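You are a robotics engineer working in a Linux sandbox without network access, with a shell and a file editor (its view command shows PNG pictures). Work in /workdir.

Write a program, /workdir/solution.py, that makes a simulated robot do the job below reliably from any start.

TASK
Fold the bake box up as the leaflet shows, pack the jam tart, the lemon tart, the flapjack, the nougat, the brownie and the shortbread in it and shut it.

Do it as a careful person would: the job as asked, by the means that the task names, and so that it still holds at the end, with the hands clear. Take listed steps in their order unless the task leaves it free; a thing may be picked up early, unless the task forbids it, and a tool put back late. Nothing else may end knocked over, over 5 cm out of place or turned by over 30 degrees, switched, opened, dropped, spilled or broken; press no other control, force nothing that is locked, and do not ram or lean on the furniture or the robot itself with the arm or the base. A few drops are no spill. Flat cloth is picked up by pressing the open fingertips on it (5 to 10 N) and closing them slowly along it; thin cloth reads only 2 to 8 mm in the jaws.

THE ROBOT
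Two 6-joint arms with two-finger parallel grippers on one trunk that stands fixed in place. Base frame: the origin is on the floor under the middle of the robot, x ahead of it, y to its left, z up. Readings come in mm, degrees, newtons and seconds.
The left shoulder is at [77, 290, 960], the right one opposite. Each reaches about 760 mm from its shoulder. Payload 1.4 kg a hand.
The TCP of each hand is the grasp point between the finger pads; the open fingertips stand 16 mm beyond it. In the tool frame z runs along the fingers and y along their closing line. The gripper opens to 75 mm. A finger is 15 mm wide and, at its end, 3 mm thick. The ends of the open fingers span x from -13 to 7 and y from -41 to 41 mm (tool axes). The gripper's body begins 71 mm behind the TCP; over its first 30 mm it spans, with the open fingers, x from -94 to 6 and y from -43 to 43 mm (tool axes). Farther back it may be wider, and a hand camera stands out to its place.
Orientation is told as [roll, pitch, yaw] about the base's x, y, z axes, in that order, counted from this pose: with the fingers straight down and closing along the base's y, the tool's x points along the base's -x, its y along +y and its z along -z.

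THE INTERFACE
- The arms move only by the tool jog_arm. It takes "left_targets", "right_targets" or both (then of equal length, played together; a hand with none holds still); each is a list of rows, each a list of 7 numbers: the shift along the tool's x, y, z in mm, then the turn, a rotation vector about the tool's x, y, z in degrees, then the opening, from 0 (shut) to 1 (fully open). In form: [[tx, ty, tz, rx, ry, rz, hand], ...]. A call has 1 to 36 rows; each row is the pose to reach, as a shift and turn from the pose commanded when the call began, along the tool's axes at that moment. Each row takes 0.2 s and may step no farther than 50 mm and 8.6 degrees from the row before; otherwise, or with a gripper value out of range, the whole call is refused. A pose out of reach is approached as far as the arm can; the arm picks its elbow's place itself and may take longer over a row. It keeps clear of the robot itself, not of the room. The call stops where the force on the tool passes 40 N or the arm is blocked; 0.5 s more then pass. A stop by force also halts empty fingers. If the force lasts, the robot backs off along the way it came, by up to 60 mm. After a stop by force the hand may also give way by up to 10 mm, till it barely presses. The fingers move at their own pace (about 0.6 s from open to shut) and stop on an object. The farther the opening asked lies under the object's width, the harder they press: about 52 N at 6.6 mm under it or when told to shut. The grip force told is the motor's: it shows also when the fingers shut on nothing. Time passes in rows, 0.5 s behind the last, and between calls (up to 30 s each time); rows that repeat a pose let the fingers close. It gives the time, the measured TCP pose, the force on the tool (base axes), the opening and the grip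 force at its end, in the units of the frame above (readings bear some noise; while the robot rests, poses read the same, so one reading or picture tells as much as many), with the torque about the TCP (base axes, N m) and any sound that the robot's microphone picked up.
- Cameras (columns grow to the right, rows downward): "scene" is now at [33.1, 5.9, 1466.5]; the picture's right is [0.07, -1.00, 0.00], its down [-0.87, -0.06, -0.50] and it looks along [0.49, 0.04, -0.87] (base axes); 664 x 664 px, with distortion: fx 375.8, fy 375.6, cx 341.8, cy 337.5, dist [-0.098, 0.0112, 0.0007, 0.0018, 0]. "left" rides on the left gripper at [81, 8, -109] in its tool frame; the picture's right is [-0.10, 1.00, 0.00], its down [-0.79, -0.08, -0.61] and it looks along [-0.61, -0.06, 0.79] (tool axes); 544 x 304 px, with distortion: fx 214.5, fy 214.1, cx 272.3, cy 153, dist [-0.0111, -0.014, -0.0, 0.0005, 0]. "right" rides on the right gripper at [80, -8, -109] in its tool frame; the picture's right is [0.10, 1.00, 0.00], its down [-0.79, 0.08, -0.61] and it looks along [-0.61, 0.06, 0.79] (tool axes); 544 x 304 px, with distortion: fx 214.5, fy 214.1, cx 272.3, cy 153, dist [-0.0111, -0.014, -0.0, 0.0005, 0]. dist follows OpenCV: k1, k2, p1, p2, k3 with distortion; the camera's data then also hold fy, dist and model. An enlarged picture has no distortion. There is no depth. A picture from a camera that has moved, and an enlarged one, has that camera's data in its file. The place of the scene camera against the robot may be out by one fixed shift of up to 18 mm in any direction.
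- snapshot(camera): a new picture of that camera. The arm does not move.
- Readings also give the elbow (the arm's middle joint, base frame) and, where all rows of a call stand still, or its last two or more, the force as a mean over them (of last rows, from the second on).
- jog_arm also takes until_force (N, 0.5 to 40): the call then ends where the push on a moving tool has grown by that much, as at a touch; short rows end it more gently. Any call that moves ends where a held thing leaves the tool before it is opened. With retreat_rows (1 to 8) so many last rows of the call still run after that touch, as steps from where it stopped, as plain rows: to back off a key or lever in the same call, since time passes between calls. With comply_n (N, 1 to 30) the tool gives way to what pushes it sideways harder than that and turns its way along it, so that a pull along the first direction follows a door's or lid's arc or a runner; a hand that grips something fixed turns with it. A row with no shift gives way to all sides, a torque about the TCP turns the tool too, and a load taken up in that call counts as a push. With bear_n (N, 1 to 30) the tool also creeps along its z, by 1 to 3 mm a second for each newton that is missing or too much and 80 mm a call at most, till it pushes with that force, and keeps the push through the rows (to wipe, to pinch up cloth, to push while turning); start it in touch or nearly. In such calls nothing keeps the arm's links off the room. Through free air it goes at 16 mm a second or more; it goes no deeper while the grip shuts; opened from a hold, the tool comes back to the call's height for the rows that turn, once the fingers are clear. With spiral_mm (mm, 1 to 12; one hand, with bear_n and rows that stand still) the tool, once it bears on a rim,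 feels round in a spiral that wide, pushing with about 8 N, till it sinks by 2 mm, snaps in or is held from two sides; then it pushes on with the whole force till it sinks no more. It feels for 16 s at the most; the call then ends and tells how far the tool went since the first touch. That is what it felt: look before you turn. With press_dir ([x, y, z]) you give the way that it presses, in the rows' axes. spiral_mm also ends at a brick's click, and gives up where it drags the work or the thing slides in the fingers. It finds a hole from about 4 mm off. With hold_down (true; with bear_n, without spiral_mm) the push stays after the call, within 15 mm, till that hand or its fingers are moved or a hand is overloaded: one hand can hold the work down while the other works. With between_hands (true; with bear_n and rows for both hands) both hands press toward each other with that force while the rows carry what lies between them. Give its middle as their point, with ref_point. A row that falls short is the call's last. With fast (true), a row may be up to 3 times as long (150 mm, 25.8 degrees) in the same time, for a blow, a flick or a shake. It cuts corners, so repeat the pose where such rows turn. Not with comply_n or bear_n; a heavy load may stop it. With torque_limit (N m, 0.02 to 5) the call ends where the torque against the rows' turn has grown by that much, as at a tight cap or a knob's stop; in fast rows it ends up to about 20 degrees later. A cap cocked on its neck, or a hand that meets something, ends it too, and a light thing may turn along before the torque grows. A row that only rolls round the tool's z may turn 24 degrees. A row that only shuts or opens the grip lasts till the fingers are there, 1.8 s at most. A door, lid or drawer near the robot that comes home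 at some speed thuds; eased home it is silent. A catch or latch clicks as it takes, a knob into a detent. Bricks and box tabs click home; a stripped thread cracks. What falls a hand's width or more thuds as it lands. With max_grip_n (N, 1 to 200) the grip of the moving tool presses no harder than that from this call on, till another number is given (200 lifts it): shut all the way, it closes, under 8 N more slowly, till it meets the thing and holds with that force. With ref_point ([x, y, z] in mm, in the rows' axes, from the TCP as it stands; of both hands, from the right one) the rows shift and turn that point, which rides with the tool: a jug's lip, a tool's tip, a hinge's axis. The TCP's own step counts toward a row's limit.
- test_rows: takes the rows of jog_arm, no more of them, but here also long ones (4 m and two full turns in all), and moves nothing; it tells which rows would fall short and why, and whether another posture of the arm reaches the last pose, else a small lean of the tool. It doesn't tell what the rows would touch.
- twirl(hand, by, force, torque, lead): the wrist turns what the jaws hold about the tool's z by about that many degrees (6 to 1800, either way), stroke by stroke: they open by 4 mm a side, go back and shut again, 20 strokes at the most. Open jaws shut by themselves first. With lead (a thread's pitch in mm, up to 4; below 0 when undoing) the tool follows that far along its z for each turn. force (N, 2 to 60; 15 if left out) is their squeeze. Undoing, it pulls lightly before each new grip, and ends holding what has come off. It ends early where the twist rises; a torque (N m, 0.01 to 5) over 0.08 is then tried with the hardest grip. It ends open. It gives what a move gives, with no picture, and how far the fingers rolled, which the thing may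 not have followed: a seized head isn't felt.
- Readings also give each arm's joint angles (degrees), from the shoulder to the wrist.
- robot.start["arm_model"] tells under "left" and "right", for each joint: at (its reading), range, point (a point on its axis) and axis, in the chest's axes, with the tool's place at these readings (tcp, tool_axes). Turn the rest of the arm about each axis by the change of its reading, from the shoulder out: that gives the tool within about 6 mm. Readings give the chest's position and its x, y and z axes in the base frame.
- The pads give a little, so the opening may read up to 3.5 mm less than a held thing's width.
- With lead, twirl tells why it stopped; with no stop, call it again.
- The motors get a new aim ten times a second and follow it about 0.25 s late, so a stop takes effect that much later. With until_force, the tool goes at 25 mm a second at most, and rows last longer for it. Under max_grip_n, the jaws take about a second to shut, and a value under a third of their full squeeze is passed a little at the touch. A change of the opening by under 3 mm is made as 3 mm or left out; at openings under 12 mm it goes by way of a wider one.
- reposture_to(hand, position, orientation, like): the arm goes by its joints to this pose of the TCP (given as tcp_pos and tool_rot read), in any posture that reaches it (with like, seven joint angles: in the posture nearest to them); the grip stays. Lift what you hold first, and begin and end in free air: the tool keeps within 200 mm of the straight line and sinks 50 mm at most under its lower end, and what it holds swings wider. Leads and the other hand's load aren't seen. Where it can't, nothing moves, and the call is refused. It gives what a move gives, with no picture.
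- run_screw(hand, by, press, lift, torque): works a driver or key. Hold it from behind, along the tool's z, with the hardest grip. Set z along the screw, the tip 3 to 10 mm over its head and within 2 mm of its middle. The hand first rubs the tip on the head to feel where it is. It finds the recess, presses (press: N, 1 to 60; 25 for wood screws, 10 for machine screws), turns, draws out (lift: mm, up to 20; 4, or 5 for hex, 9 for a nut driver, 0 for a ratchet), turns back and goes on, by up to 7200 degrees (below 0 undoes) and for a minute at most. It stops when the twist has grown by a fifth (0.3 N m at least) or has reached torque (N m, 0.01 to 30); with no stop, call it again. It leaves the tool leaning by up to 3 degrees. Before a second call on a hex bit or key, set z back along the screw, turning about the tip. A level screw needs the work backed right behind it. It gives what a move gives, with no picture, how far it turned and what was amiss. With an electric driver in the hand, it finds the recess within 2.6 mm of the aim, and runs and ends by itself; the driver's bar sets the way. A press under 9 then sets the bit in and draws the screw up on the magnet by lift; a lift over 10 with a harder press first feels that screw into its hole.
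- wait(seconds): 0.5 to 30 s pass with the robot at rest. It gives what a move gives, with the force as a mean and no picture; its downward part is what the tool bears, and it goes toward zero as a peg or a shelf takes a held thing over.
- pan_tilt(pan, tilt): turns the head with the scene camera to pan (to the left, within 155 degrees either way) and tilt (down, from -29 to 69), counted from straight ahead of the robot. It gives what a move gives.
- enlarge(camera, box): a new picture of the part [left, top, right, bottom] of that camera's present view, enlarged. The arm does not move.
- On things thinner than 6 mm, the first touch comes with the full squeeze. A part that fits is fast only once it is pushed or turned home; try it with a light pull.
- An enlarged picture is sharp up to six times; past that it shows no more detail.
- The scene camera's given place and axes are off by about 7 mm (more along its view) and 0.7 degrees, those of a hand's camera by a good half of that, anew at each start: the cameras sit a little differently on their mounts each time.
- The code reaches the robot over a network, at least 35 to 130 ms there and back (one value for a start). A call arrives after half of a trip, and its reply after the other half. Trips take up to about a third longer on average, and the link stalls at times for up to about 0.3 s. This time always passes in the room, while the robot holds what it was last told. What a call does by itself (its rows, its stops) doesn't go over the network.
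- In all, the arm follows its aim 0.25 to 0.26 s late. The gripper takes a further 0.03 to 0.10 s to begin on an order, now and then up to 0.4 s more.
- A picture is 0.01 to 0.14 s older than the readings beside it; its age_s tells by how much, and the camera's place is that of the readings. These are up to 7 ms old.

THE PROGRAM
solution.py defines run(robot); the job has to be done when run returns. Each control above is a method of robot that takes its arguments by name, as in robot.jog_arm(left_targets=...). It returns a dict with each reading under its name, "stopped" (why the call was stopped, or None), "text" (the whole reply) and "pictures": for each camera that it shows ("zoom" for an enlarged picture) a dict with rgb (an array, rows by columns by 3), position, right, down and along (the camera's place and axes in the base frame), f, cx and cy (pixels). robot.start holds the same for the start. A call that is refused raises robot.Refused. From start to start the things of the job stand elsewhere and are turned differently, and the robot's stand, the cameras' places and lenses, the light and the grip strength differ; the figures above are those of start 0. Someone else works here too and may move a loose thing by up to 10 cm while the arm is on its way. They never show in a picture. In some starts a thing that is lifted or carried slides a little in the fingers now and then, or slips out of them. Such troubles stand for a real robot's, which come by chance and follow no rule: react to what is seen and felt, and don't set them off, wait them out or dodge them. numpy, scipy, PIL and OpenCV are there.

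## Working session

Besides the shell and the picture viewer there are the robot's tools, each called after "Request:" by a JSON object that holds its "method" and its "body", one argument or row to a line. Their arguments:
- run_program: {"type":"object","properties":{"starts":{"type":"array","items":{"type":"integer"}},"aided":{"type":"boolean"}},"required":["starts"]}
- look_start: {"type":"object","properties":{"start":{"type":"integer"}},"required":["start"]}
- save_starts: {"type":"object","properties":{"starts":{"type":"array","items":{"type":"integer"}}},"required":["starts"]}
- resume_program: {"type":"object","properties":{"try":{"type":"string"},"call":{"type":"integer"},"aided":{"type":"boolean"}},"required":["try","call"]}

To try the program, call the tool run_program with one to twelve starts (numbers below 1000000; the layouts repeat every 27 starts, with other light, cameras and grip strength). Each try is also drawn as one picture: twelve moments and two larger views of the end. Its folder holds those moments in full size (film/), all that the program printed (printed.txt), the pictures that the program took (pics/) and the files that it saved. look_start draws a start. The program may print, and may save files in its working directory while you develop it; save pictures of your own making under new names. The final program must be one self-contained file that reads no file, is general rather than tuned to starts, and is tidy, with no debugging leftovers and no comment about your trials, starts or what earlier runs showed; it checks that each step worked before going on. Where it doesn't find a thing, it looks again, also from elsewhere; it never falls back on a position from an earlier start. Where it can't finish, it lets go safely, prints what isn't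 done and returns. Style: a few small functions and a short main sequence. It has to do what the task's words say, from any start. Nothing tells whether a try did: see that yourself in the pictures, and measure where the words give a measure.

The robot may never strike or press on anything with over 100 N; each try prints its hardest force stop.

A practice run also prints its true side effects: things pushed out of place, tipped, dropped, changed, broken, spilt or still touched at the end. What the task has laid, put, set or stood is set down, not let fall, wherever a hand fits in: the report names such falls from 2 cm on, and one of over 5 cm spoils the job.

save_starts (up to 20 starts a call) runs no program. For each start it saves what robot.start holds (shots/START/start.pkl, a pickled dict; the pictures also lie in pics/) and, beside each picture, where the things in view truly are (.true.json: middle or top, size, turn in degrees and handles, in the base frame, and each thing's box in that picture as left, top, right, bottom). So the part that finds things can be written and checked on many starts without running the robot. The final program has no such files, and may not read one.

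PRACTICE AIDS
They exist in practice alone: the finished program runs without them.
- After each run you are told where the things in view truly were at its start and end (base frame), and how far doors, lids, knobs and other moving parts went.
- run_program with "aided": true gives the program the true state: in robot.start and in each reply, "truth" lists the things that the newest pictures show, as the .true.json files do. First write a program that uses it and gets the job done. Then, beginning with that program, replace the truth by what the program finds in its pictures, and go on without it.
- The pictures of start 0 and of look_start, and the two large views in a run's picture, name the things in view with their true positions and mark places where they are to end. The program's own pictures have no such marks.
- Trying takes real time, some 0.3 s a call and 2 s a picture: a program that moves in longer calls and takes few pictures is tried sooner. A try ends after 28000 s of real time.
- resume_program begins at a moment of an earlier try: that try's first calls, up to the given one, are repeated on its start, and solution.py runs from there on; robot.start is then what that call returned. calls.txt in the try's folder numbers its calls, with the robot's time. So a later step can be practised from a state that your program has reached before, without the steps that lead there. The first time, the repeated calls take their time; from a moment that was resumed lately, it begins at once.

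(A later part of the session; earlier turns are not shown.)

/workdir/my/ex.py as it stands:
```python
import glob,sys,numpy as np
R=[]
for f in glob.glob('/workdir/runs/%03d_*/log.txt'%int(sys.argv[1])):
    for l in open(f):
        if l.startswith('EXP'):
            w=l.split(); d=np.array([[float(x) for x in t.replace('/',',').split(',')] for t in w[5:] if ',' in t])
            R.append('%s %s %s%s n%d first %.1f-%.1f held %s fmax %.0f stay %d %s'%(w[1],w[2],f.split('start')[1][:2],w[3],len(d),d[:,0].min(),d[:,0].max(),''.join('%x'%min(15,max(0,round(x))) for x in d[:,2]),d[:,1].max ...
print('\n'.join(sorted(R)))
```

Request:
{"method": "run_program", "body": {
  "starts": [83,90,95,96,77],
  "aided": true
}}

```text
start 83: the program ran to its end; ended at 1117 s after 663 calls; force stops 0; side effects: bake jam tart broken; bake nougat broken; bake brownie broken; bake shortbread broken; picture: runs/075_start83/film.png
truly, at the start (base frame, mm): bake box middle [393.0, 192.0, 741.0], turned 7.0 degrees; jam tart middle [399.0, -97.0, 752.0], turned -138.0 degrees; bake box inside top [392.0, 194.0, 743.0], turned 7.0 degrees; lemon tart middle [339.0, -143.0, 752.0], turned -150.0 degrees; flapjack middle [444.0, -157.0, 753.0], turned -139.0 degrees; nougat middle [384.0, -203.0, 754.0], turned -146.0 degrees; brownie middle [489.0, -217.0, 754.0], turned -135.0 degrees; shortbread middle [429.0, -263.0, 752.0], turned -148.0 degrees; bake box left front ear middle [291.0, 77.0, 741.0], turned to -0.0 degrees (shut 90.0, open 0.0); bake box front wall middle [405.0, 92.0, 741.0], turned to -0.0 degrees (shut 90.0, open 0.0); bake box left side middle [278.0, 178.0, 741.0], turned to 0.0 degrees (shut 90.0, open 0.0); bake box wall top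 middle [408.0, 66.0, 741.0], turned to -0.0 degrees (shut 90.0, open 0.0); baking tray middle [414.0, -180.0, 744.0], turned -143.0 degrees; bake box inner wall middle [411.0, 40.0, 741.0], turned to 0.0 degrees (shut 90.0, open 0.0); bake box left back ear middle [267.0, 277.0, 741.0], turned to 0.0 degrees (shut 90.0, open 0.0); bake box back wall middle [381.0, 292.0, 741.0], turned to -0.0 degrees (shut 90.0, open 0.0)
truly, at the end (base frame, mm): bake box middle [393.0, 192.0, 741.0], turned 7.0 degrees; jam tart middle [415.0, -101.0, 752.0], turned -100.0 degrees; bake box inside top [392.0, 194.0, 743.0], turned 7.0 degrees; lemon tart middle [361.0, -127.0, 752.0], turned -149.0 degrees; flapjack middle [455.0, -146.0, 753.0], turned -141.0 degrees; nougat middle [390.0, -201.0, 754.0], turned -142.0 degrees; brownie middle [503.0, -210.0, 754.0], turned -136.0 degrees; shortbread middle [451.0, -235.0, 756.0], turned -137.0 degrees; baking tray middle [414.0, -180.0, 744.0], turned -143.0 degrees; bake box lid flap middle [358.0, 476.0, 741.0], turned to 0.0 degrees (shut 90.0, open 0.0); bake box left lid wing middle [265.0, 376.0, 741.0], turned to 0.0 degrees (shut 90.0, open 0.0); bake box inner wall middle [411.0, 40.0, 741.0], turned to 0.0 degrees (shut 90.0, open 0.0); bake box lid middle [369.0, 386.0, 741.0], turned to 0.0 degrees (shut 90.0, open 0.0); bake box wall top middle [408.0, 66.0, 741.0], turned to -0.0 degrees (shut 90.0, open 0.0); bake box left back ear middle [267.0, 277.0, 741.0], turned to 0.0 degrees (shut 90.0, open 0.0); bake box right lid wing middle [473.0, 401.0, 741.0], turned to 0.0 degrees (shut 90.0, open 0.0)
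truly, parts that move: bake box left front ear turns from 90 (shut) to 0 (open) degrees: -0 at the start, -0 to -0 on the way, -0 at the end; bake box front wall turns from 90 (shut) to 0 (open) degrees: -0 at the start, -0 to -0 on the way, -0 at the end; bake box left side turns from 90 (shut) to 0 (open) degrees: 0 at the start, 0 to 0 on the way, 0 at the end; bake box wall top turns from 90 (shut) to 0 (open) degrees: -0 at the start, -0 to -0 on the way, -0 at the end; bake box inner wall turns from 90 (shut) to 0 (open) degrees: 0 at the start, 0 to 0 on the way, 0 at the end; bake box left back ear turns from 90 (shut) to 0 (open) degrees: 0 at the start, 0 to 0 on the way, 0 at the end; bake box back wall turns from 90 (shut) to 0 (open) degrees: -0 at the start, -0 to -0 on the way, -0 at the end; bake box lid flap turns from 90 (shut) to 0 (open) degrees: 0 at the start, 0 to 0 on the way, 0 at the end

start 90: the program ran to its end; ended at 1057 s after 659 calls; force stops 0; side effects: bake lemon tart broken; bake nougat broken; bake brownie broken; picture: runs/075_start90/film.png
truly, at the start (base frame, mm): bake box middle [374.0, 188.0, 741.0], turned -71.0 degrees; jam tart middle [424.0, -38.0, 752.0], turned -85.0 degrees; bake box inside top [376.0, 189.0, 743.0], turned -71.0 degrees; lemon tart middle [424.0, -114.0, 752.0], turned -97.0 degrees; flapjack middle [499.0, -38.0, 753.0], turned -86.0 degrees; nougat middle [499.0, -114.0, 754.0], turned -93.0 degrees; brownie middle [574.0, -37.0, 754.0], turned -82.0 degrees; shortbread middle [574.0, -113.0, 752.0], turned -95.0 degrees; bake box inner wall middle [228.0, 139.0, 741.0], turned to -0.0 degrees (shut 90.0, open 0.0); bake box wall top middle [254.0, 148.0, 741.0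], turned to -0.0 degrees (shut 90.0, open 0.0); bake box right front ear middle [314.0, 46.0, 741.0], turned to -0.0 degrees (shut 90.0, open 0.0); bake box front wall middle [279.0, 156.0, 741.0], turned to -0.0 degrees (shut 90.0, open 0.0); bake box right side middle [411.0, 79.0, 741.0], turned to 0.0 degrees (shut 90.0, open 0.0); bake box left front ear middle [240.0, 264.0, 741.0], turned to -0.0 degrees (shut 90.0, open 0.0); baking tray middle [499.0, -76.0, 744.0], turned -90.0 degrees; bake box left side middle [337.0, 297.0, 741.0], turned to 0.0 degrees (shut 90.0, open 0.0)
truly, at the end (base frame, mm): bake box middle [374.0, 188.0, 741.0], turned -71.0 degrees; jam tart middle [434.0, -41.0, 752.0], turned -69.0 degrees; bake box inside top [376.0, 189.0, 743.0], turned -71.0 degrees; lemon tart middle [428.0, -112.0, 752.0], turned -101.0 degrees; flapjack middle [497.0, -35.0, 753.0], turned -89.0 degrees; nougat middle [504.0, -110.0, 754.0], turned -94.0 degrees; brownie middle [576.0, -40.0, 754.0], turned -84.0 degrees; shortbread middle [578.0, -101.0, 752.0], turned -94.0 degrees; baking tray middle [499.0, -76.0, 744.0], turned -89.0 degrees; bake box right back ear middle [505.0, 111.0, 741.0], turned to 0.0 degrees (shut 90.0, open 0.0); bake box right side middle [411.0, 79.0, 741.0], turned to 0.0 degrees (shut 90.0, open 0.0); bake box right lid wing middle [595.0, 152.0, 741.0], turned to 0.0 degrees (shut 90.0, open 0.0); bake box right front ear middle [314.0, 46.0, 741.0], turned to -0.0 degrees (shut 90.0, open 0.0); bake box left side middle [337.0, 297.0, 741.0], turned to 0.0 degrees (shut 90.0, open 0.0); bake box left front ear middle [240.0, 264.0, 741.0], turned to -0.0 degrees (shut 90.0, open 0.0); bake box back wall middle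 [469.0, 220.0, 741.0], turned to -0.0 degrees (shut 90.0, open 0.0)
truly, parts that move: bake box inner wall turns from 90 (shut) to 0 (open) degrees: -0 at the start, -0 to -0 on the way, -0 at the end; bake box wall top turns from 90 (shut) to 0 (open) degrees: -0 at the start, -0 to -0 on the way, -0 at the end; bake box right front ear turns from 90 (shut) to 0 (open) degrees: -0 at the start, -0 to -0 on the way, -0 at the end; bake box front wall turns from 90 (shut) to 0 (open) degrees: -0 at the start, -0 to -0 on the way, -0 at the end; bake box right side turns from 90 (shut) to 0 (open) degrees: 0 at the start, 0 to 0 on the way, 0 at the end; bake box left front ear turns from 90 (shut) to 0 (open) degrees: -0 at the start, -0 to -0 on the way, -0 at the end; bake box left side turns from 90 (shut) to 0 (open) degrees: 0 at the start, 0 to 0 on the way, 0 at the end; bake box left back ear turns from 90 (shut) to 0 (open) degrees: 0 at the start, 0 to 0 on the way, 0 at the end

start 95: the program ran to its end; ended at 1001 s after 599 calls; force stops 0; side effects: bake lemon tart broken; bake brownie broken; bake shortbread broken; picture: runs/075_start95/film.png
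truly, at the start (base frame, mm): bake box middle [415.0, 113.0, 741.0], turned -61.0 degrees; jam tart middle [591.0, -198.0, 752.0], turned 150.0 degrees; bake box inside top [416.0, 114.0, 743.0], turned -61.0 degrees; lemon tart middle [529.0, -154.0, 752.0], turned 138.0 degrees; flapjack middle [548.0, -260.0, 753.0], turned 149.0 degrees; nougat middle [485.0, -216.0, 754.0], turned 142.0 degrees; brownie middle [504.0, -321.0, 754.0], turned 153.0 degrees; shortbread middle [442.0, -277.0, 752.0], turned 140.0 degrees; bake box inner wall middle [281.0, 39.0, 741.0], turned to 0.0 degrees (shut 90.0, open 0.0); bake box wall top middle [304.0, 52.0, 741.0], turned to -0.0 degrees (shut 90.0, open 0.0); bake box front wall middle [327.0, 65.0, 741.0], turned to -0.0 degrees (shut 90.0, open 0.0); bake box left front ear middle [270.0, 164.0, 741.0], turned to -0.0 degrees (shut 90.0, open 0.0); bake box right front ear middle [381.0, -37.0, 741.0], turned to -0.0 degrees (shut 90.0, open 0.0); bake box left side middle [359.0, 214.0, 741.0], turned to 0.0 degrees (shut 90.0, open 0.0); bake box right side middle [471.0, 13.0, 741.0], turned to 0.0 degrees (shut 90.0, open 0.0); baking tray middle [516.0, -238.0, 744.0], turned 145.0 degrees
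truly, at the end (base frame, mm): bake box middle [415.0, 113.0, 741.0], turned -61.0 degrees; jam tart middle [596.0, -202.0, 752.0], turned 154.0 degrees; bake box inside top [416.0, 114.0, 743.0], turned -61.0 degrees; lemon tart middle [555.0, -158.0, 752.0], turned 141.0 degrees; flapjack middle [546.0, -258.0, 753.0], turned 150.0 degrees; nougat middle [485.0, -216.0, 754.0], turned 145.0 degrees; brownie middle [516.0, -310.0, 754.0], turned 155.0 degrees; shortbread middle [444.0, -276.0, 756.0], turned 139.0 degrees; baking tray middle [517.0, -238.0, 744.0], turned 145.0 degrees; bake box right front ear middle [381.0, -37.0, 741.0], turned to -0.0 degrees (shut 90.0, open 0.0); bake box right side middle [471.0, 13.0, 741.0], turned to 0.0 degrees (shut 90.0, open 0.0); bake box inner wall middle [281.0, 39.0, 741.0], turned to 0.0 degrees (shut 90.0, open 0.0); bake box right back ear middle [558.0, 61.0, 741.0], turned to 0.0 degrees (shut 90.0, open 0.0); bake box wall top middle [304.0, 52.0, 741.0], turned to -0.0 degrees (shut 90.0, open 0.0); bake box front wall middle [327.0, 65.0, 741.0], turned to -0.0 degrees (shut 90.0, open 0.0); bake box left side middle [359.0, 214.0, 741.0], turned to 0.0 degrees (shut 90.0, open 0.0)
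truly, parts that move: bake box inner wall turns from 90 (shut) to 0 (open) degrees: 0 at the start, 0 to 0 on the way, 0 at the end; bake box wall top turns from 90 (shut) to 0 (open) degrees: -0 at the start, -0 to -0 on the way, -0 at the end; bake box front wall turns from 90 (shut) to 0 (open) degrees: -0 at the start, -0 to -0 on the way, -0 at the end; bake box left front ear turns from 90 (shut) to 0 (open) degrees: -0 at the start, -0 to -0 on the way, -0 at the end; bake box right front ear turns from 90 (shut) to 0 (open) degrees: -0 at the start, -0 to -0 on the way, -0 at the end; bake box left side turns from 90 (shut) to 0 (open) degrees: 0 at the start, 0 to 0 on the way, 0 at the end; bake box right side turns from 90 (shut) to 0 (open) degrees: 0 at the start, 0 to 0 on the way, 0 at the end; bake box left back ear turns from 90 (shut) to 0 (open) degrees: 0 at the start, 0 to 0 on the way, 0 at the end

start 96: the program ran to its end; ended at 750 s after 450 calls; force stops 0; side effects: bake jam tart broken; bake flapjack broken; picture: runs/075_start96/film.png
truly, at the start (base frame, mm): bake box middle [397.0, 143.0, 741.0], turned -72.0 degrees; jam tart middle [355.0, -163.0, 752.0], turned -58.0 degrees; bake box inside top [399.0, 144.0, 743.0], turned -72.0 degrees; lemon tart middle [389.0, -231.0, 752.0], turned -70.0 degrees; flapjack middle [421.0, -129.0, 753.0], turned -59.0 degrees; nougat middle [456.0, -196.0, 754.0], turned -66.0 degrees; brownie middle [488.0, -94.0, 754.0], turned -55.0 degrees; shortbread middle [523.0, -162.0, 752.0], turned -68.0 degrees; bake box front wall middle [302.0, 112.0, 741.0], turned to -0.0 degrees (shut 90.0, open 0.0); bake box wall top middle [276.0, 103.0, 741.0], turned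 to -0.0 degrees (shut 90.0, open 0.0); bake box inner wall middle [251.0, 95.0, 741.0], turned to 0.0 degrees (shut 90.0, open 0.0); baking tray middle [439.0, -162.0, 744.0], turned -63.0 degrees; bake box left front ear middle [264.0, 220.0, 741.0], turned to -0.0 degrees (shut 90.0, open 0.0); bake box right front ear middle [336.0, 2.0, 741.0], turned to -0.0 degrees (shut 90.0, open 0.0); bake box left side middle [361.0, 252.0, 741.0], turned to 0.0 degrees (shut 90.0, open 0.0); bake box right side middle [433.0, 34.0, 741.0], turned to 0.0 degrees (shut 90.0, open 0.0)
truly, at the end (base frame, mm): bake box middle [397.0, 143.0, 741.0], turned -72.0 degrees; jam tart middle [352.0, -183.0, 752.0], turned -56.0 degrees; bake box inside top [399.0, 144.0, 743.0], turned -72.0 degrees; lemon tart middle [393.0, -230.0, 752.0], turned -69.0 degrees; flapjack middle [447.0, -116.0, 753.0], turned -55.0 degrees; nougat middle [479.0, -190.0, 754.0], turned -72.0 degrees; brownie middle [481.0, -103.0, 754.0], turned -56.0 degrees; shortbread middle [530.0, -160.0, 752.0], turned -68.0 degrees; baking tray middle [439.0, -162.0, 744.0], turned -63.0 degrees; bake box right side middle [433.0, 34.0, 741.0], turned to 0.0 degrees (shut 90.0, open 0.0); bake box right back ear middle [528.0, 65.0, 741.0], turned to 0.0 degrees (shut 90.0, open 0.0); bake box right front ear middle [336.0, 2.0, 741.0], turned to -0.0 degrees (shut 90.0, open 0.0); bake box right lid wing middle [618.0, 105.0, 741.0], turned to 0.0 degrees (shut 90.0, open 0.0); bake box back wall middle [492.0, 174.0, 741.0], turned to -0.0 degrees (shut 90.0, open 0.0); bake box front wall middle [302.0, 112.0, 741.0], turned to -0.0 degrees (shut 90.0, open 0.0); bake box wall top middle [276.0, 103.0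, 741.0], turned to -0.0 degrees (shut 90.0, open 0.0)
truly, parts that move: bake box front wall turns from 90 (shut) to 0 (open) degrees: -0 at the start, -0 to -0 on the way, -0 at the end; bake box wall top turns from 90 (shut) to 0 (open) degrees: -0 at the start, -0 to -0 on the way, -0 at the end; bake box inner wall turns from 90 (shut) to 0 (open) degrees: 0 at the start, 0 to 0 on the way, 0 at the end; bake box left front ear turns from 90 (shut) to 0 (open) degrees: -0 at the start, -0 to -0 on the way, -0 at the end; bake box right front ear turns from 90 (shut) to 0 (open) degrees: -0 at the start, -0 to -0 on the way, -0 at the end; bake box left side turns from 90 (shut) to 0 (open) degrees: 0 at the start, 0 to 0 on the way, 0 at the end; bake box right side turns from 90 (shut) to 0 (open) degrees: 0 at the start, 0 to 0 on the way, 0 at the end; bake box left back ear turns from 90 (shut) to 0 (open) degrees: 0 at the start, 0 to 0 on the way, 0 at the end

start 77: the program ran to its end; ended at 1011 s after 611 calls; force stops 0; side effects: bake jam tart broken; bake nougat broken; bake brownie broken; picture: runs/075_start77/film.png
truly, at the start (base frame, mm): bake box middle [453.0, 111.0, 741.0], turned 4.0 degrees; jam tart middle [549.0, -159.0, 752.0], turned -133.0 degrees; bake box inside top [453.0, 113.0, 743.0], turned 4.0 degrees; lemon tart middle [493.0, -211.0, 752.0], turned -145.0 degrees; flapjack middle [599.0, -215.0, 753.0], turned -134.0 degrees; nougat middle [543.0, -266.0, 754.0], turned -141.0 degrees; brownie middle [650.0, -270.0, 754.0], turned -130.0 degrees; shortbread middle [594.0, -321.0, 752.0], turned -143.0 degrees; bake box left front ear middle [346.0, 0.0, 741.0], turned to -0.0 degrees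 (shut 90.0, open 0.0); bake box left side middle [338.0, 102.0, 741.0], turned to 0.0 degrees (shut 90.0, open 0.0); bake box left back ear middle [331.0, 202.0, 741.0], turned to 0.0 degrees (shut 90.0, open 0.0); bake box front wall middle [461.0, 11.0, 741.0], turned to -0.0 degrees (shut 90.0, open 0.0); bake box wall top middle [463.0, -16.0, 741.0], turned to -0.0 degrees (shut 90.0, open 0.0); bake box inner wall middle [465.0, -42.0, 741.0], turned to 0.0 degrees (shut 90.0, open 0.0); bake box back wall middle [445.0, 211.0, 741.0], turned to -0.0 degrees (shut 90.0, open 0.0); baking tray middle [571.0, -240.0, 744.0], turned -138.0 degrees
truly, at the end (base frame, mm): bake box middle [453.0, 111.0, 741.0], turned 4.0 degrees; jam tart middle [577.0, -163.0, 752.0], turned -114.0 degrees; bake box inside top [453.0, 113.0, 743.0], turned 4.0 degrees; lemon tart middle [520.0, -208.0, 752.0], turned -124.0 degrees; flapjack middle [604.0, -209.0, 753.0], turned -136.0 degrees; nougat middle [557.0, -254.0, 754.0], turned -141.0 degrees; brownie middle [662.0, -282.0, 754.0], turned -129.0 degrees; shortbread middle [593.0, -282.0, 752.0], turned -141.0 degrees; baking tray middle [572.0, -242.0, 744.0], turned -137.0 degrees; bake box inner wall middle [465.0, -42.0, 741.0], turned to 0.0 degrees (shut 90.0, open 0.0); bake box wall top middle [463.0, -16.0, 741.0], turned to -0.0 degrees (shut 90.0, open 0.0); bake box right front ear middle [576.0, 18.0, 741.0], turned to -0.0 degrees (shut 90.0, open 0.0); bake box lid flap middle [431.0, 396.0, 741.0], turned to 0.0 degrees (shut 90.0, open 0.0); bake box left lid wing middle [333.0, 301.0, 741.0], turned to 0.0 degrees (shut 90.0, open 0.0); bake box front wall middle [461.0, 11.0, 741.0], turned to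 -0.0 degrees (shut 90.0, open 0.0); bake box lid middle [438.0, 306.0, 741.0], turned to 0.0 degrees (shut 90.0, open 0.0)
truly, parts that move: bake box left front ear turns from 90 (shut) to 0 (open) degrees: -0 at the start, -0 to -0 on the way, -0 at the end; bake box left side turns from 90 (shut) to 0 (open) degrees: 0 at the start, 0 to 0 on the way, 0 at the end; bake box left back ear turns from 90 (shut) to 0 (open) degrees: 0 at the start, 0 to 0 on the way, 0 at the end; bake box front wall turns from 90 (shut) to 0 (open) degrees: -0 at the start, -0 to -0 on the way, -0 at the end; bake box wall top turns from 90 (shut) to 0 (open) degrees: -0 at the start, -0 to -0 on the way, -0 at the end; bake box inner wall turns from 90 (shut) to 0 (open) degrees: 0 at the start, 0 to 0 on the way, 0 at the end; bake box back wall turns from 90 (shut) to 0 (open) degrees: -0 at the start, -0 to -0 on the way, -0 at the end; bake box lid flap turns from 90 (shut) to 0 (open) degrees: 0 at the start, 0 to 0 on the way, 0 at the end
```

```bash
cd /workdir; python3 my/ex.py 75
```

```text
0 fl 90r n30 first 1.1-6.6 held 343615366565763535365566365335 fmax 11 stay 0 
0 fl 96r n16 first 2.8-7.0 held 3565365456565654 fmax 11 stay 1 GONE
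0 ja 77r n20 first 3.7-11.0 held 665766554986cb978998 fmax 14 stay 2 GONE
0 ja 83r n30 first 2.8-10.8 held 4638566a8788878789778888898898 fmax 16 stay 2 
0 ja 95r n30 first 3.5-8.9 held 665555656766549889687998899889 fmax 6 stay 1 
0 no 77r n30 first 1.6-11.5 held 335235363299786968cccbbbcbbccc fmax 10 stay 2 
0 no 83r n30 first 1.9-7.9 held 323223243232314322323443238887 fmax 7 stay 1 
0 no 95r n30 first 2.1-5.4 held 345354324444554535344325542454 fmax 7 stay 1 
0 sh 90r n30 first 1.3-4.7 held 432324254233323323223232352324 fmax 6 stay 1 
0 sh 96r n2 first 2.1-7.7 held c9 fmax 5 stay 2 GONE
1 br 77r n25 first 2.4-7.6 held 5326635553333325287666666 fmax 12 stay 3 GONE
1 br 83r n30 first 1.5-10.6 held 222322323535554578558578ba7988 fmax 5 stay 6 
1 br 95r n20 first 1.4-12.8 held 1225535353233257856d fmax 16 stay 4 GONE
1 ja 90r n30 first 2.4-9.3 held 534535563333485765555567945598 fmax 6 stay 2 
1 ja 96r n13 first 4.2-8.1 held 666594655686d fmax 19 stay 2 GONE
1 le 77r n18 first 2.4-8.3 held 462332336266423397 fmax 6 stay 2 GONE
1 le 83r n27 first 2.9-7.2 held 558664636656565653466736663 fmax 17 stay 1 GONE
1 le 95r n19 first 2.3-9.5 held 6566352443323966a76 fmax 5 stay 2 GONE
1 no 90r n30 first 2.3-5.0 held 353523243332323323233553323243 fmax 7 stay 2 
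1 no 96r n8 first 2.0-5.2 held 23322324 fmax 4 stay 2 GONE
2 br 90r n30 first 2.3-3.8 held 422222222222222222222222222222 fmax 3 stay 28 
2 br 96r n30 first 2.3-4.1 held 343433333333322222222222222222 fmax 4 stay 23 
2 fl 77r n30 first 2.0-4.0 held 432342334224324323333432333343 fmax 3 stay 0 
2 fl 83r n30 first 1.4-4.6 held 323332332433234232222312122222 fmax 4 stay 5 
2 fl 95r n30 first 3.0-3.0 held 333333333333333333333333333333 fmax 0 stay 30 
2 le 90r n30 first 2.1-3.8 held 243233233333333333333333333322 fmax 2 stay 14 
2 le 96r n30 first 2.5-4.2 held 244444444442424444442444444444 fmax 4 stay 0 
2 sh 77r n30 first 2.3-3.9 held 324242332424233342332342333324 fmax 4 stay 0 
2 sh 83r n30 first 2.3-3.8 held 442433222222222222222222222222 fmax 5 stay 24 
2 sh 95r n30 first 2.2-3.7 held 244223333333333333333333333333 fmax 4 stay 27 
```

```bash
cd /workdir && ls && wc -l src/*.py && cat src/a_arm.py src/b_box.py
```

```text
__pycache__
core.py
dev.py
final.py
lg.sh
lib.py
mk.sh
mkfinal.py
mont.py
my
pics
runs
shots
solution.py
src
start0
vis.py
  288 src/a_arm.py
   97 src/b_box.py
  287 src/c_see.py
   71 src/c_seefood.py
  134 src/c_view.py
  171 src/d_plan.py
  270 src/e_fold.py
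  122 src/f_pack.py
   90 src/g_shut.py
  204 src/h_job.py
 1734 total
import contextlib
import copy
import itertools
import math
import re
from typing import NamedTuple

import cv2
import numpy as np
from scipy.ndimage import gaussian_filter, map_coordinates
from scipy.optimize import least_squares
from scipy.spatial import ConvexHull
from scipy.spatial.distance import cdist
from scipy.spatial.transform import Rotation

# Lengths are in mm, angles in degrees, forces in newtons.
HANDS = ('left', 'right')
SHOULDER = {'left': np.array([60, 300, 960.0]), 'right': np.array([60, -300, 960.0])}
LIMITS = np.array([[-140, -88, 24, -88, -88, -118], [140, 118, 175, 88, 88, 118]])
STIFFNESS = np.array([80, 80, 80, 10, 10, 10]) * 1000.0
LEVERS = np.array([400, 400, 350, 220, 170, 60])
FRICTION = np.array([0.17, 0.45, 0.4, 0.3, 0.27, 0.25])
DOWN = np.diag([-1.0, 1.0, -1.0])
X, Y, UP = np.eye(3)
TIP = np.array([-2, 0, 15.5])
TABLE, CARD = 740.0, 2.8


class Trouble(Exception):
    """A step cannot go on."""


def other(hand):
    return HANDS[hand == 'left']


def unit(v):
    return v / np.linalg.norm(v, axis=-1, keepdims=True)


def turn(axis, angle):
    """The rotation matrices about an axis, for one angle or an array of them."""
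    x, y, z = axis
    K = np.array([[0, -z, y], [z, 0, -x], [-y, x, 0]]) / np.sqrt(x * x + y * y + z * z)
    a = np.radians(angle)[..., None, None]
    return np.eye(3) + np.sin(a) * K + (1 - np.cos(a)) * (K @ K)


def spun(vector):
    return Rotation.from_rotvec(vector, degrees=True).as_matrix()


def spin_of(R):
    return Rotation.from_matrix(R).as_rotvec(degrees=True)


def polar(a, b, angle):
    return a * np.cos(np.radians(angle)) + b * np.sin(np.radians(angle))


def aim(azimuth, tilt, roll):
    """The fingers point down, lean by tilt toward azimuth, and are rolled about themselves."""
    return turn(UP, azimuth) @ turn(-Y, tilt) @ turn(UP, roll) @ DOWN


def chain(hand, q):
    """The joints' places and axes, the TCP and the tool's axes at these joint angles."""
    p, R, points, axes = SHOULDER[hand], np.eye(3), [], []
    for axis, angle, link in zip((UP, Y, Y, Y, UP, X), q - [0, 0, 90, 0, 0, 0],
                                 ((20, 0, 0), (0, 0, 264), (245, 0, 60), (74, 0, 0), (0, 0, 0), (166.3, 0, -44))):
        points.append(p)
        axes.append(R @ axis)
        R = R @ turn(axis, angle)
        p = p + R @ link
    return np.array(points), np.array(axes), p, R @ turn(Y, 90)


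def forward(hand, q):
    return chain(hand, q)[2:]


def inverse(hand, p, R):
    """The joint angles of tool poses, and how many degrees each pose keeps from the nearest limit."""
    w = p - 166.3 * R[..., 2] - 44 * R[..., 0] - SHOULDER[hand]
    azimuth = np.degrees(np.arctan2(w[..., 1], w[..., 0]))
    R = turn(UP, -azimuth) @ R
    yaw = np.degrees(np.arcsin(np.clip(R[..., 1, 2], -1, 1)))
    pitch = np.arctan2(-R[..., 0, 2], -R[..., 2, 2]) + np.pi / 2
    r, h = np.hypot(w[..., 0], w[..., 1]) - 20 - 74 * np.cos(pitch), w[..., 2] + 74 * np.sin(pitch)
    d, a, b = np.minimum(np.hypot(r, h), 514.1), 264.0, 252.2
    shoulder = 90 - np.degrees(np.arctan2(h, r) + np.arccos(np.clip((a * a + d * d - b * b) / (2 * a * d), -1, 1)))
    elbow = 193.76 - np.degrees(np.arccos(np.clip((a * a + b * b - d * d) / (2 * a * b), -1, 1)))
    pitch = np.degrees(pitch)
    M = np.swapaxes(turn(Y, pitch) @ turn(UP, yaw) @ turn(Y, 90), -1, -2) @ R
    roll = np.degrees(np.arctan2(M[..., 1, 0], M[..., 0, 0]))
    q = np.stack([azimuth, shoulder, elbow, pitch - shoulder - elbow + 90, yaw, roll], -1)
    return q, np.minimum(np.minimum(q - LIMITS[0], LIMITS[1] - q).min(-1), a + b - np.hypot(r, h))


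class Pose:
    """A hand's true pose and opening, with the force that it is to exert at a point."""

    def __init__(self, point, R, gap, force=(0, 0, 0), tool_point=TIP):
        self.point, self.R, self.gap, self.force = np.array(point, float), R, gap, np.array(force, float)
        self.p, self.extra = self.point - R @ tool_point, np.zeros(6)

    def shifted(self, by, gap=None):
        return Pose(self.p + self.R @ TIP + by, self.R, self.gap if gap is None else gap)

    def finger(self, sign):
        return self.p + self.R @ (TIP + sign * self.gap / 2 * Y)

    def hull(self):
        """Points all over the hand and its camera."""
        return (HAND + self.gap / 2 * np.outer(FINGER_SIDE, Y)) @ self.R.T + self.p


def hand_shape():
    """Points on the shut hand in the tool's axes, and the way each goes as it opens."""
    points = []
    for z, x0, thick in ((15.5, -8, 3.5), (5, -15, 5), (-5, -22, 7), (-17, -31, 10), (-30, -42, 14), (-42, -52, 19), (-55, -68, 25)):
        points += [(x, s * y, z, s) for x in np.linspace(x0, 5, 2 - x0 // 20) for s in (-1, 1) for y in (0, thick)]
    points += [(x, y, z, 0) for x in np.linspace(-94, 6, 5) for y in np.linspace(-55, 55, 5) for z in (-72, -100)]
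    points += [(-44 + 32 * np.cos(a), 32 * np.sin(a), z, 0) for a in np.arange(6) * np.pi / 3 for z in (-130, -160, -190)]
    points += [(88 + x, y, -118 + z, 0) for x in (-17, 17) for y in (-22, 22) for z in (-17, 17)]
    points += [(x, 0, -149 + 0.3 * x, 0) for x in (10, 40)]
    return np.array(points)[:, :3], np.array(points)[:, 3]


HAND, FINGER_SIDE = hand_shape()
CORNERS = np.array([*itertools.product((-94, 6), (-55, 55), (-72, -100)), *itertools.product([105], (-22, 22), (-101, -135)), TIP])


def arm_balls(hand, poses):
    """Balls (x, y, z, radius) that cover the arm and its hand in these poses."""
    balls = []
    for pose in poses:
        joints = chain(hand, inverse(hand, pose.p, pose.R)[0])[0]
        line = np.vstack([np.linspace(joints[1], joints[2], 5), np.linspace(joints[2], joints[3], 6), joints[4]])
        balls += [np.c_[line, np.full(len(line), 60)], np.c_[pose.hull(), np.full(len(HAND), 3)]]
    return np.vstack(balls)


def arm_parts(hand, pose):
    """Groups of points whose outlines cover the arm in a picture."""
    hull, joints = pose.hull(), chain(hand, inverse(hand, pose.p, pose.R)[0])[0]
    ball = 62 * np.vstack([np.eye(3), -np.eye(3), unit(np.array(list(itertools.product((-1, 1), repeat=3))))])
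    links = [np.vstack([a + ball, b + ball]) for a, b in zip(joints[1:4], joints[2:5])]
    return [hull[FINGER_SIDE == 1], hull[FINGER_SIDE == -1], hull[(FINGER_SIDE == 0) & (HAND[:, 0] < 8)], hull[HAND[:, 0] > 8]] + links


def clearance(a, b):
    return (cdist(a[:, :3], b[:, :3]) - a[:, 3:] - b[:, 3]).min()


def leeway(hand, p, R):
    """How far tool poses keep from the joints' limits and from the board that the arms stand on."""
    x, z = (R[..., k, :] @ CORNERS.T + p[..., k, None] for k in (0, 2))
    return np.minimum(inverse(hand, p, R)[1], 0.8 * np.maximum(x - 182, z - 888).min(-1))


def reach(hand, poses):
    return leeway(hand, np.array([x.p for x in poses]), np.array([x.R for x in poses])).min()


def in_steps(stations, step):
    """The rows (place, axes, opening) that lead from the first station through the others, slowly near the table."""
    rows = []
    for (p0, R0, g0), (p1, R1, g1) in zip(stations, stations[1:]):
        spin, most = spin_of(R0.T @ R1), min(step, 14 if min(p0[2], p1[2]) < TABLE + 70 else 45)
        n = int(max(np.linalg.norm(p1 - p0) / most, np.linalg.norm(spin) / min(8, step))) + 1
        rows += [(p0 + t * (p1 - p0), R0 @ spun(t * spin), g0 + t * (g1 - g0)) for t in np.arange(1, n + 1) / n]
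    return rows


class Arms:
    """Moves the hands by true poses: it allows for the joints' zero errors and for their give under load."""

    def __init__(self, robot):
        self.robot, self.reply = robot, robot.start
        self.zero = {h: np.zeros(6) for h in HANDS}
        self.laden, self.clicks = False, 0
        self.lose_track()

    def lose_track(self):
        """At the start and after a stop, only the readings tell what the arms were last told."""
        self.told = {h: (*self.read(h), self.gap(h)) for h in HANDS}
        self.trail = {h: self.joints(h) - self.zero[h] for h in HANDS}
        self.unsure = set(HANDS)

    def read(self, hand):
        R = Rotation.from_euler('xyz', self.reply[hand + '_tool_rot'], degrees=True).as_matrix() @ DOWN
        return np.array(self.reply[hand + '_tcp_pos'], float), R

    def gap(self, hand):
        return self.reply[hand + '_finger_gap']

    def joints(self, hand):
        return inverse(hand, *self.read(hand))[0] + self.zero[hand]

    def pose(self, hand):
        p, R = forward(hand, self.joints(hand))
        return Pose(p + R @ TIP, R, self.gap(hand))

    def command(self, hand, pose):
        q = inverse(hand, pose.p, pose.R)[0]
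        points, axes = chain(hand, q)[:2]
        give = np.degrees(np.cross(axes, pose.point - points) @ pose.force / STIFFNESS)
        q = q - self.zero[hand]
        self.trail[hand] = np.clip(self.trail[hand], q - FRICTION, q + FRICTION)
        return (*forward(hand, np.clip(2 * q - self.trail[hand] + give + pose.extra, *LIMITS)), pose.gap)

    def move(self, hand, way, step=30.0, **options):
        """Goes through these poses, by at most step mm in a row. Card that slips from between the fingers does not end it."""
        rows = [self.command(hand, pose) for pose in way]
        while rows:
            rows = in_steps([self.told[hand]] + rows, step)
            count, (p0, R0, _) = math.ceil(len(rows) / math.ceil(len(rows) / 36)), self.told[hand]
            targets = [[*map(float, R0.T @ (p - p0)), *map(float, spin_of(R0.T @ R)), float(np.clip(g / 75, 0, 1))] for p, R, g in rows[:count]]
            due = self.reply['time_s'] + 0.2 * count
            self.reply = self.robot.jog_arm(**{hand + '_targets': targets}, **options)
            self.told[hand], stop = rows[count - 1], self.reply['stopped']
            self.clicks += self.reply['text'].count('click')
            if stop or self.reply['time_s'] < due:
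                self.lose_track()
                note('STOP ' + ' '.join(l for l in self.reply['text'].split('\n') if 'row' in l or 'reach' in l)[:90], hand)
                slipped = 'left the tool' in (stop or '')
                if self.laden or not slipped:
                    self.laden &= not slipped
                    raise Trouble(f"the {hand} arm was stopped: {stop or 'its way is out of reach'}")
                count = int(re.search(r'row (\d+)', stop + f' row {count}')[1])
                self.anchor(hand)
            rows = rows[count:]

    def follow(self, hand, way, most=8.0, extra=np.zeros(6), tries=1, **options):
        """Goes pose by pose, and makes up for what the soft joints lag with up to so much more force."""
        for pose in way:
            for _ in range(tries):
                pose.extra = extra
                self.move(hand, [pose], 14, **options)
                extra = extra + 0.8 * (inverse(hand, pose.p, pose.R)[0] - self.joints(hand))
                extra = extra / max(1, np.abs(np.radians(extra) * STIFFNESS / LEVERS).max() / most)
                if np.linalg.norm(self.pose(hand).p - pose.p) < 7:
                    break
        return extra

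    def way_to(self, hand, goal, height):
        """The poses that lead up, across by the joints, and down to the goal."""
        def raised(pose, most=np.inf):
            high = pose.shifted(np.clip(TABLE + height - pose.point[2], 0, most) * UP)
            home = unit((SHOULDER[hand] - high.p) * [1, 1, 0])
            for _ in range(15):
                if inverse(hand, high.p, high.R)[0][2] < LIMITS[0, 2] + 3:
                    high = high.shifted(8 * home)
            return high
        here = self.pose(hand).shifted(0 * UP, self.told[hand][2])
        start, end = (inverse(hand, pose.p, pose.R)[0] for pose in (raised(here), raised(goal)))
        across = [forward(hand, q) for q in np.linspace(start, end, int(np.abs(start - end).max() / 7) + 2)]
        return [raised(here, 60), raised(here)] + [raised(Pose(p + R @ TIP, R, goal.gap)) for p, R in across[1:]] + [raised(goal, 60), goal]

    def travel(self, hand, goal, height=130):
        """Goes to the goal over the top of things, and slowly where it is low."""
        way, idle = self.way_to(hand, goal, height), arm_balls(other(hand), [self.pose(other(hand))])
        room = [clearance(arm_balls(hand, [pose]), idle) for pose in way]
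        if min(room) < min(12, room[0] - 3):
            raise Trouble(f'the other arm is in the way of the {hand} one')
        self.move(hand, way, 45)

    def park(self, *hands):
        for hand in hands:
            if np.linalg.norm(self.pose(hand).p - PARKED[hand].p) > 30:
                self.travel(hand, PARKED[hand])
            if hand in self.unsure:
                self.anchor(hand)

    def anchor(self, hand):
        """Rows count from the pose last commanded, which only an absolute move makes known."""
        p, R = self.told[hand][:2]
        self.reply = self.robot.reposture_to(hand=hand, position=p.tolist(), like=list(self.reply[hand + '_joint angles']),
                                             orientation=Rotation.from_matrix(R @ DOWN).as_euler('xyz', degrees=True).tolist())
        self.unsure.discard(hand)

    def wait(self, seconds):
        self.reply = self.robot.wait(seconds=seconds)


# From here the hands' cameras overlook the box, and the arms hide nothing from the head.
PARKED = {'left': Pose([254, 495, 995], aim(-25, 31, 8), 75), 'right': Pose([310, -350, 1075], aim(25, 34, 5), 75)}

def mirrored(points):
    return points + [(-u, v) for u, v in points[::-1]]


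def die_line():
    """The panels of the flat blank (u to its right, v toward its lid): parent, point on the crease, way out, outline."""
    panels = {
        'base': (None, (0, 0), (0, 0), mirrored([(91.5, -76.5), (91.5, 76.5)])),
        'front wall': ('base', (0, -76.5), (0, -1), mirrored([(91.5, -123.7), (91.5, -76.5)])),
        'wall top': ('front wall', (0, -123.7), (0, -1), mirrored([(87.5, -130.4), (87.5, -123.7)])),
        'inner wall': ('wall top', (0, -130.4), (0, -1),
                       mirrored([(32, -174.3), (35, -177.5), (64, -177.5), (67, -174.3), (85, -174.3), (87.5, -130.4)])),
        'back wall': ('base', (0, 76.5), (0, 1), mirrored([(91.5, 76.5), (91.5, 123.7)])),
        'lid': ('back wall', (0, 123.7), (0, 1), mirrored([(88, 123.7), (88, 267)])),
        'lid flap': ('lid', (0, 267), (0, 1), mirrored([(81, 267), (72, 305)]))}
    for side, s in (('left', -1), ('right', 1)):
        for name, parent, at, out, outline in (
                ('side', 'base', (91.5, 0), (1, 0), [(91.5, -73.3), (138.7, -73.3), (138.7, 73.3), (91.5, 73.3)]),
                ('front ear', side + ' side', (115.7, -73.3), (0, -1),
                 [(94.5, -132), (126, -132), (137, -111), (137, -73.3), (94.5, -73.3)]),
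                ('back ear', side + ' side', (115.7, 73.3), (0, 1),
                 [(94.5, 73.3), (137, 73.3), (137, 107), (127, 126.5), (94.5, 126.5)]),
                ('lid wing', 'lid', (88, 195), (1, 0),
                 [(88, 128), (95, 130), (103, 135), (115, 151), (126, 172), (126, 245), (88, 260)])):
            panels[side + ' ' + name] = (parent, (s * at[0], at[1]), (s * out[0], out[1]), [(s * u, v) for u, v in outline[::s]])
    return {name: (parent, np.array([*at, 0.0]), np.array([*out, 0.0]), np.array(outline, float))
            for name, (parent, at, out, outline) in panels.items()}


PANELS = die_line()
SIDES, EARS, WINGS = ([name for name in PANELS if name.endswith(kind)] for kind in ('side', 'ear', 'wing'))


class Box:
    """The blank's place (x, y, yaw) on the table and the angle of each crease."""

    def __init__(self, place, angles=None):
        self.place = np.array(place, float)
        self.angles = {name: 0.0 for name in PANELS} | (angles or {})
        self.frames = {'base': (turn(UP, self.place[2]), np.array([*self.place[:2], TABLE + CARD / 2]))}

    def but(self, angles=None, place=None):
        return Box(self.place if place is None else place, self.angles | (angles or {}))

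    def frame(self, name):
        if name not in self.frames:
            parent, at, out, _ = PANELS[name]
            (R, t), fold = self.frame(parent), turn((out[1], -out[0], 0), self.angles[name])
            self.frames[name] = R @ fold, t + R @ (at - fold @ at)
        return self.frames[name]

    def at(self, u, v, height=0.0):
        """The point so high over the table at these coordinates of the base."""
        R, t = self.frame('base')
        return t + R @ [u, v, height - CARD / 2]

    def crease(self, name):
        """A crease's middle, the way its flap points when unfolded, and the way it folds."""
        parent, at, out, _ = PANELS[name]
        R, t = self.frame(parent)
        return t + R @ at, R @ out, R[:, 2]

    def bend(self, name):
        """A flap's angle; the two creases of the wall top count as one."""
        return self.angles[name] + (self.angles['inner wall'] if name == 'wall top' else 0)

    def loose(self):
        """The creases that do not keep their angle exactly: the folded ones, and the ears on a folded side."""
        folded = {name for name in PANELS if abs(self.bend(name)) > 4}
        return [name for name in PANELS if name in folded or PANELS[name][0] in folded & {*SIDES, 'wall top'}]

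    def balls(self, without=()):
        """Small balls along all edges that stand up from the table."""
        points = [[0, 0, 0]]
        for name in PANELS.keys() - set(without):
            R, t = self.frame(name)
            points += [p for p in rim(name, 10) @ R.T + t if p[2] > TABLE + 10]
        return np.c_[points, np.full(len(points), 1.5)]

    def height(self):
        return self.footprint()[:, 2].max() - TABLE

    def footprint(self, names=PANELS):
        """Points along the panels' edges."""
        return np.vstack([rim(name, 40) @ self.frame(name)[0].T + self.frame(name)[1] for name in names])


def rim(name, step):
    corners = np.c_[PANELS[name][3], np.zeros(len(PANELS[name][3]))]
    return np.vstack([np.linspace(a, b, 1 + int(np.linalg.norm(a - b) / step), endpoint=False)
                      for a, b in zip(corners, np.roll(corners, 1, 0))])


def family(name):
    """A panel and all that hangs on it."""
    return [name] + [n for child in PANELS if PANELS[child][0] == name for n in family(child)]
```

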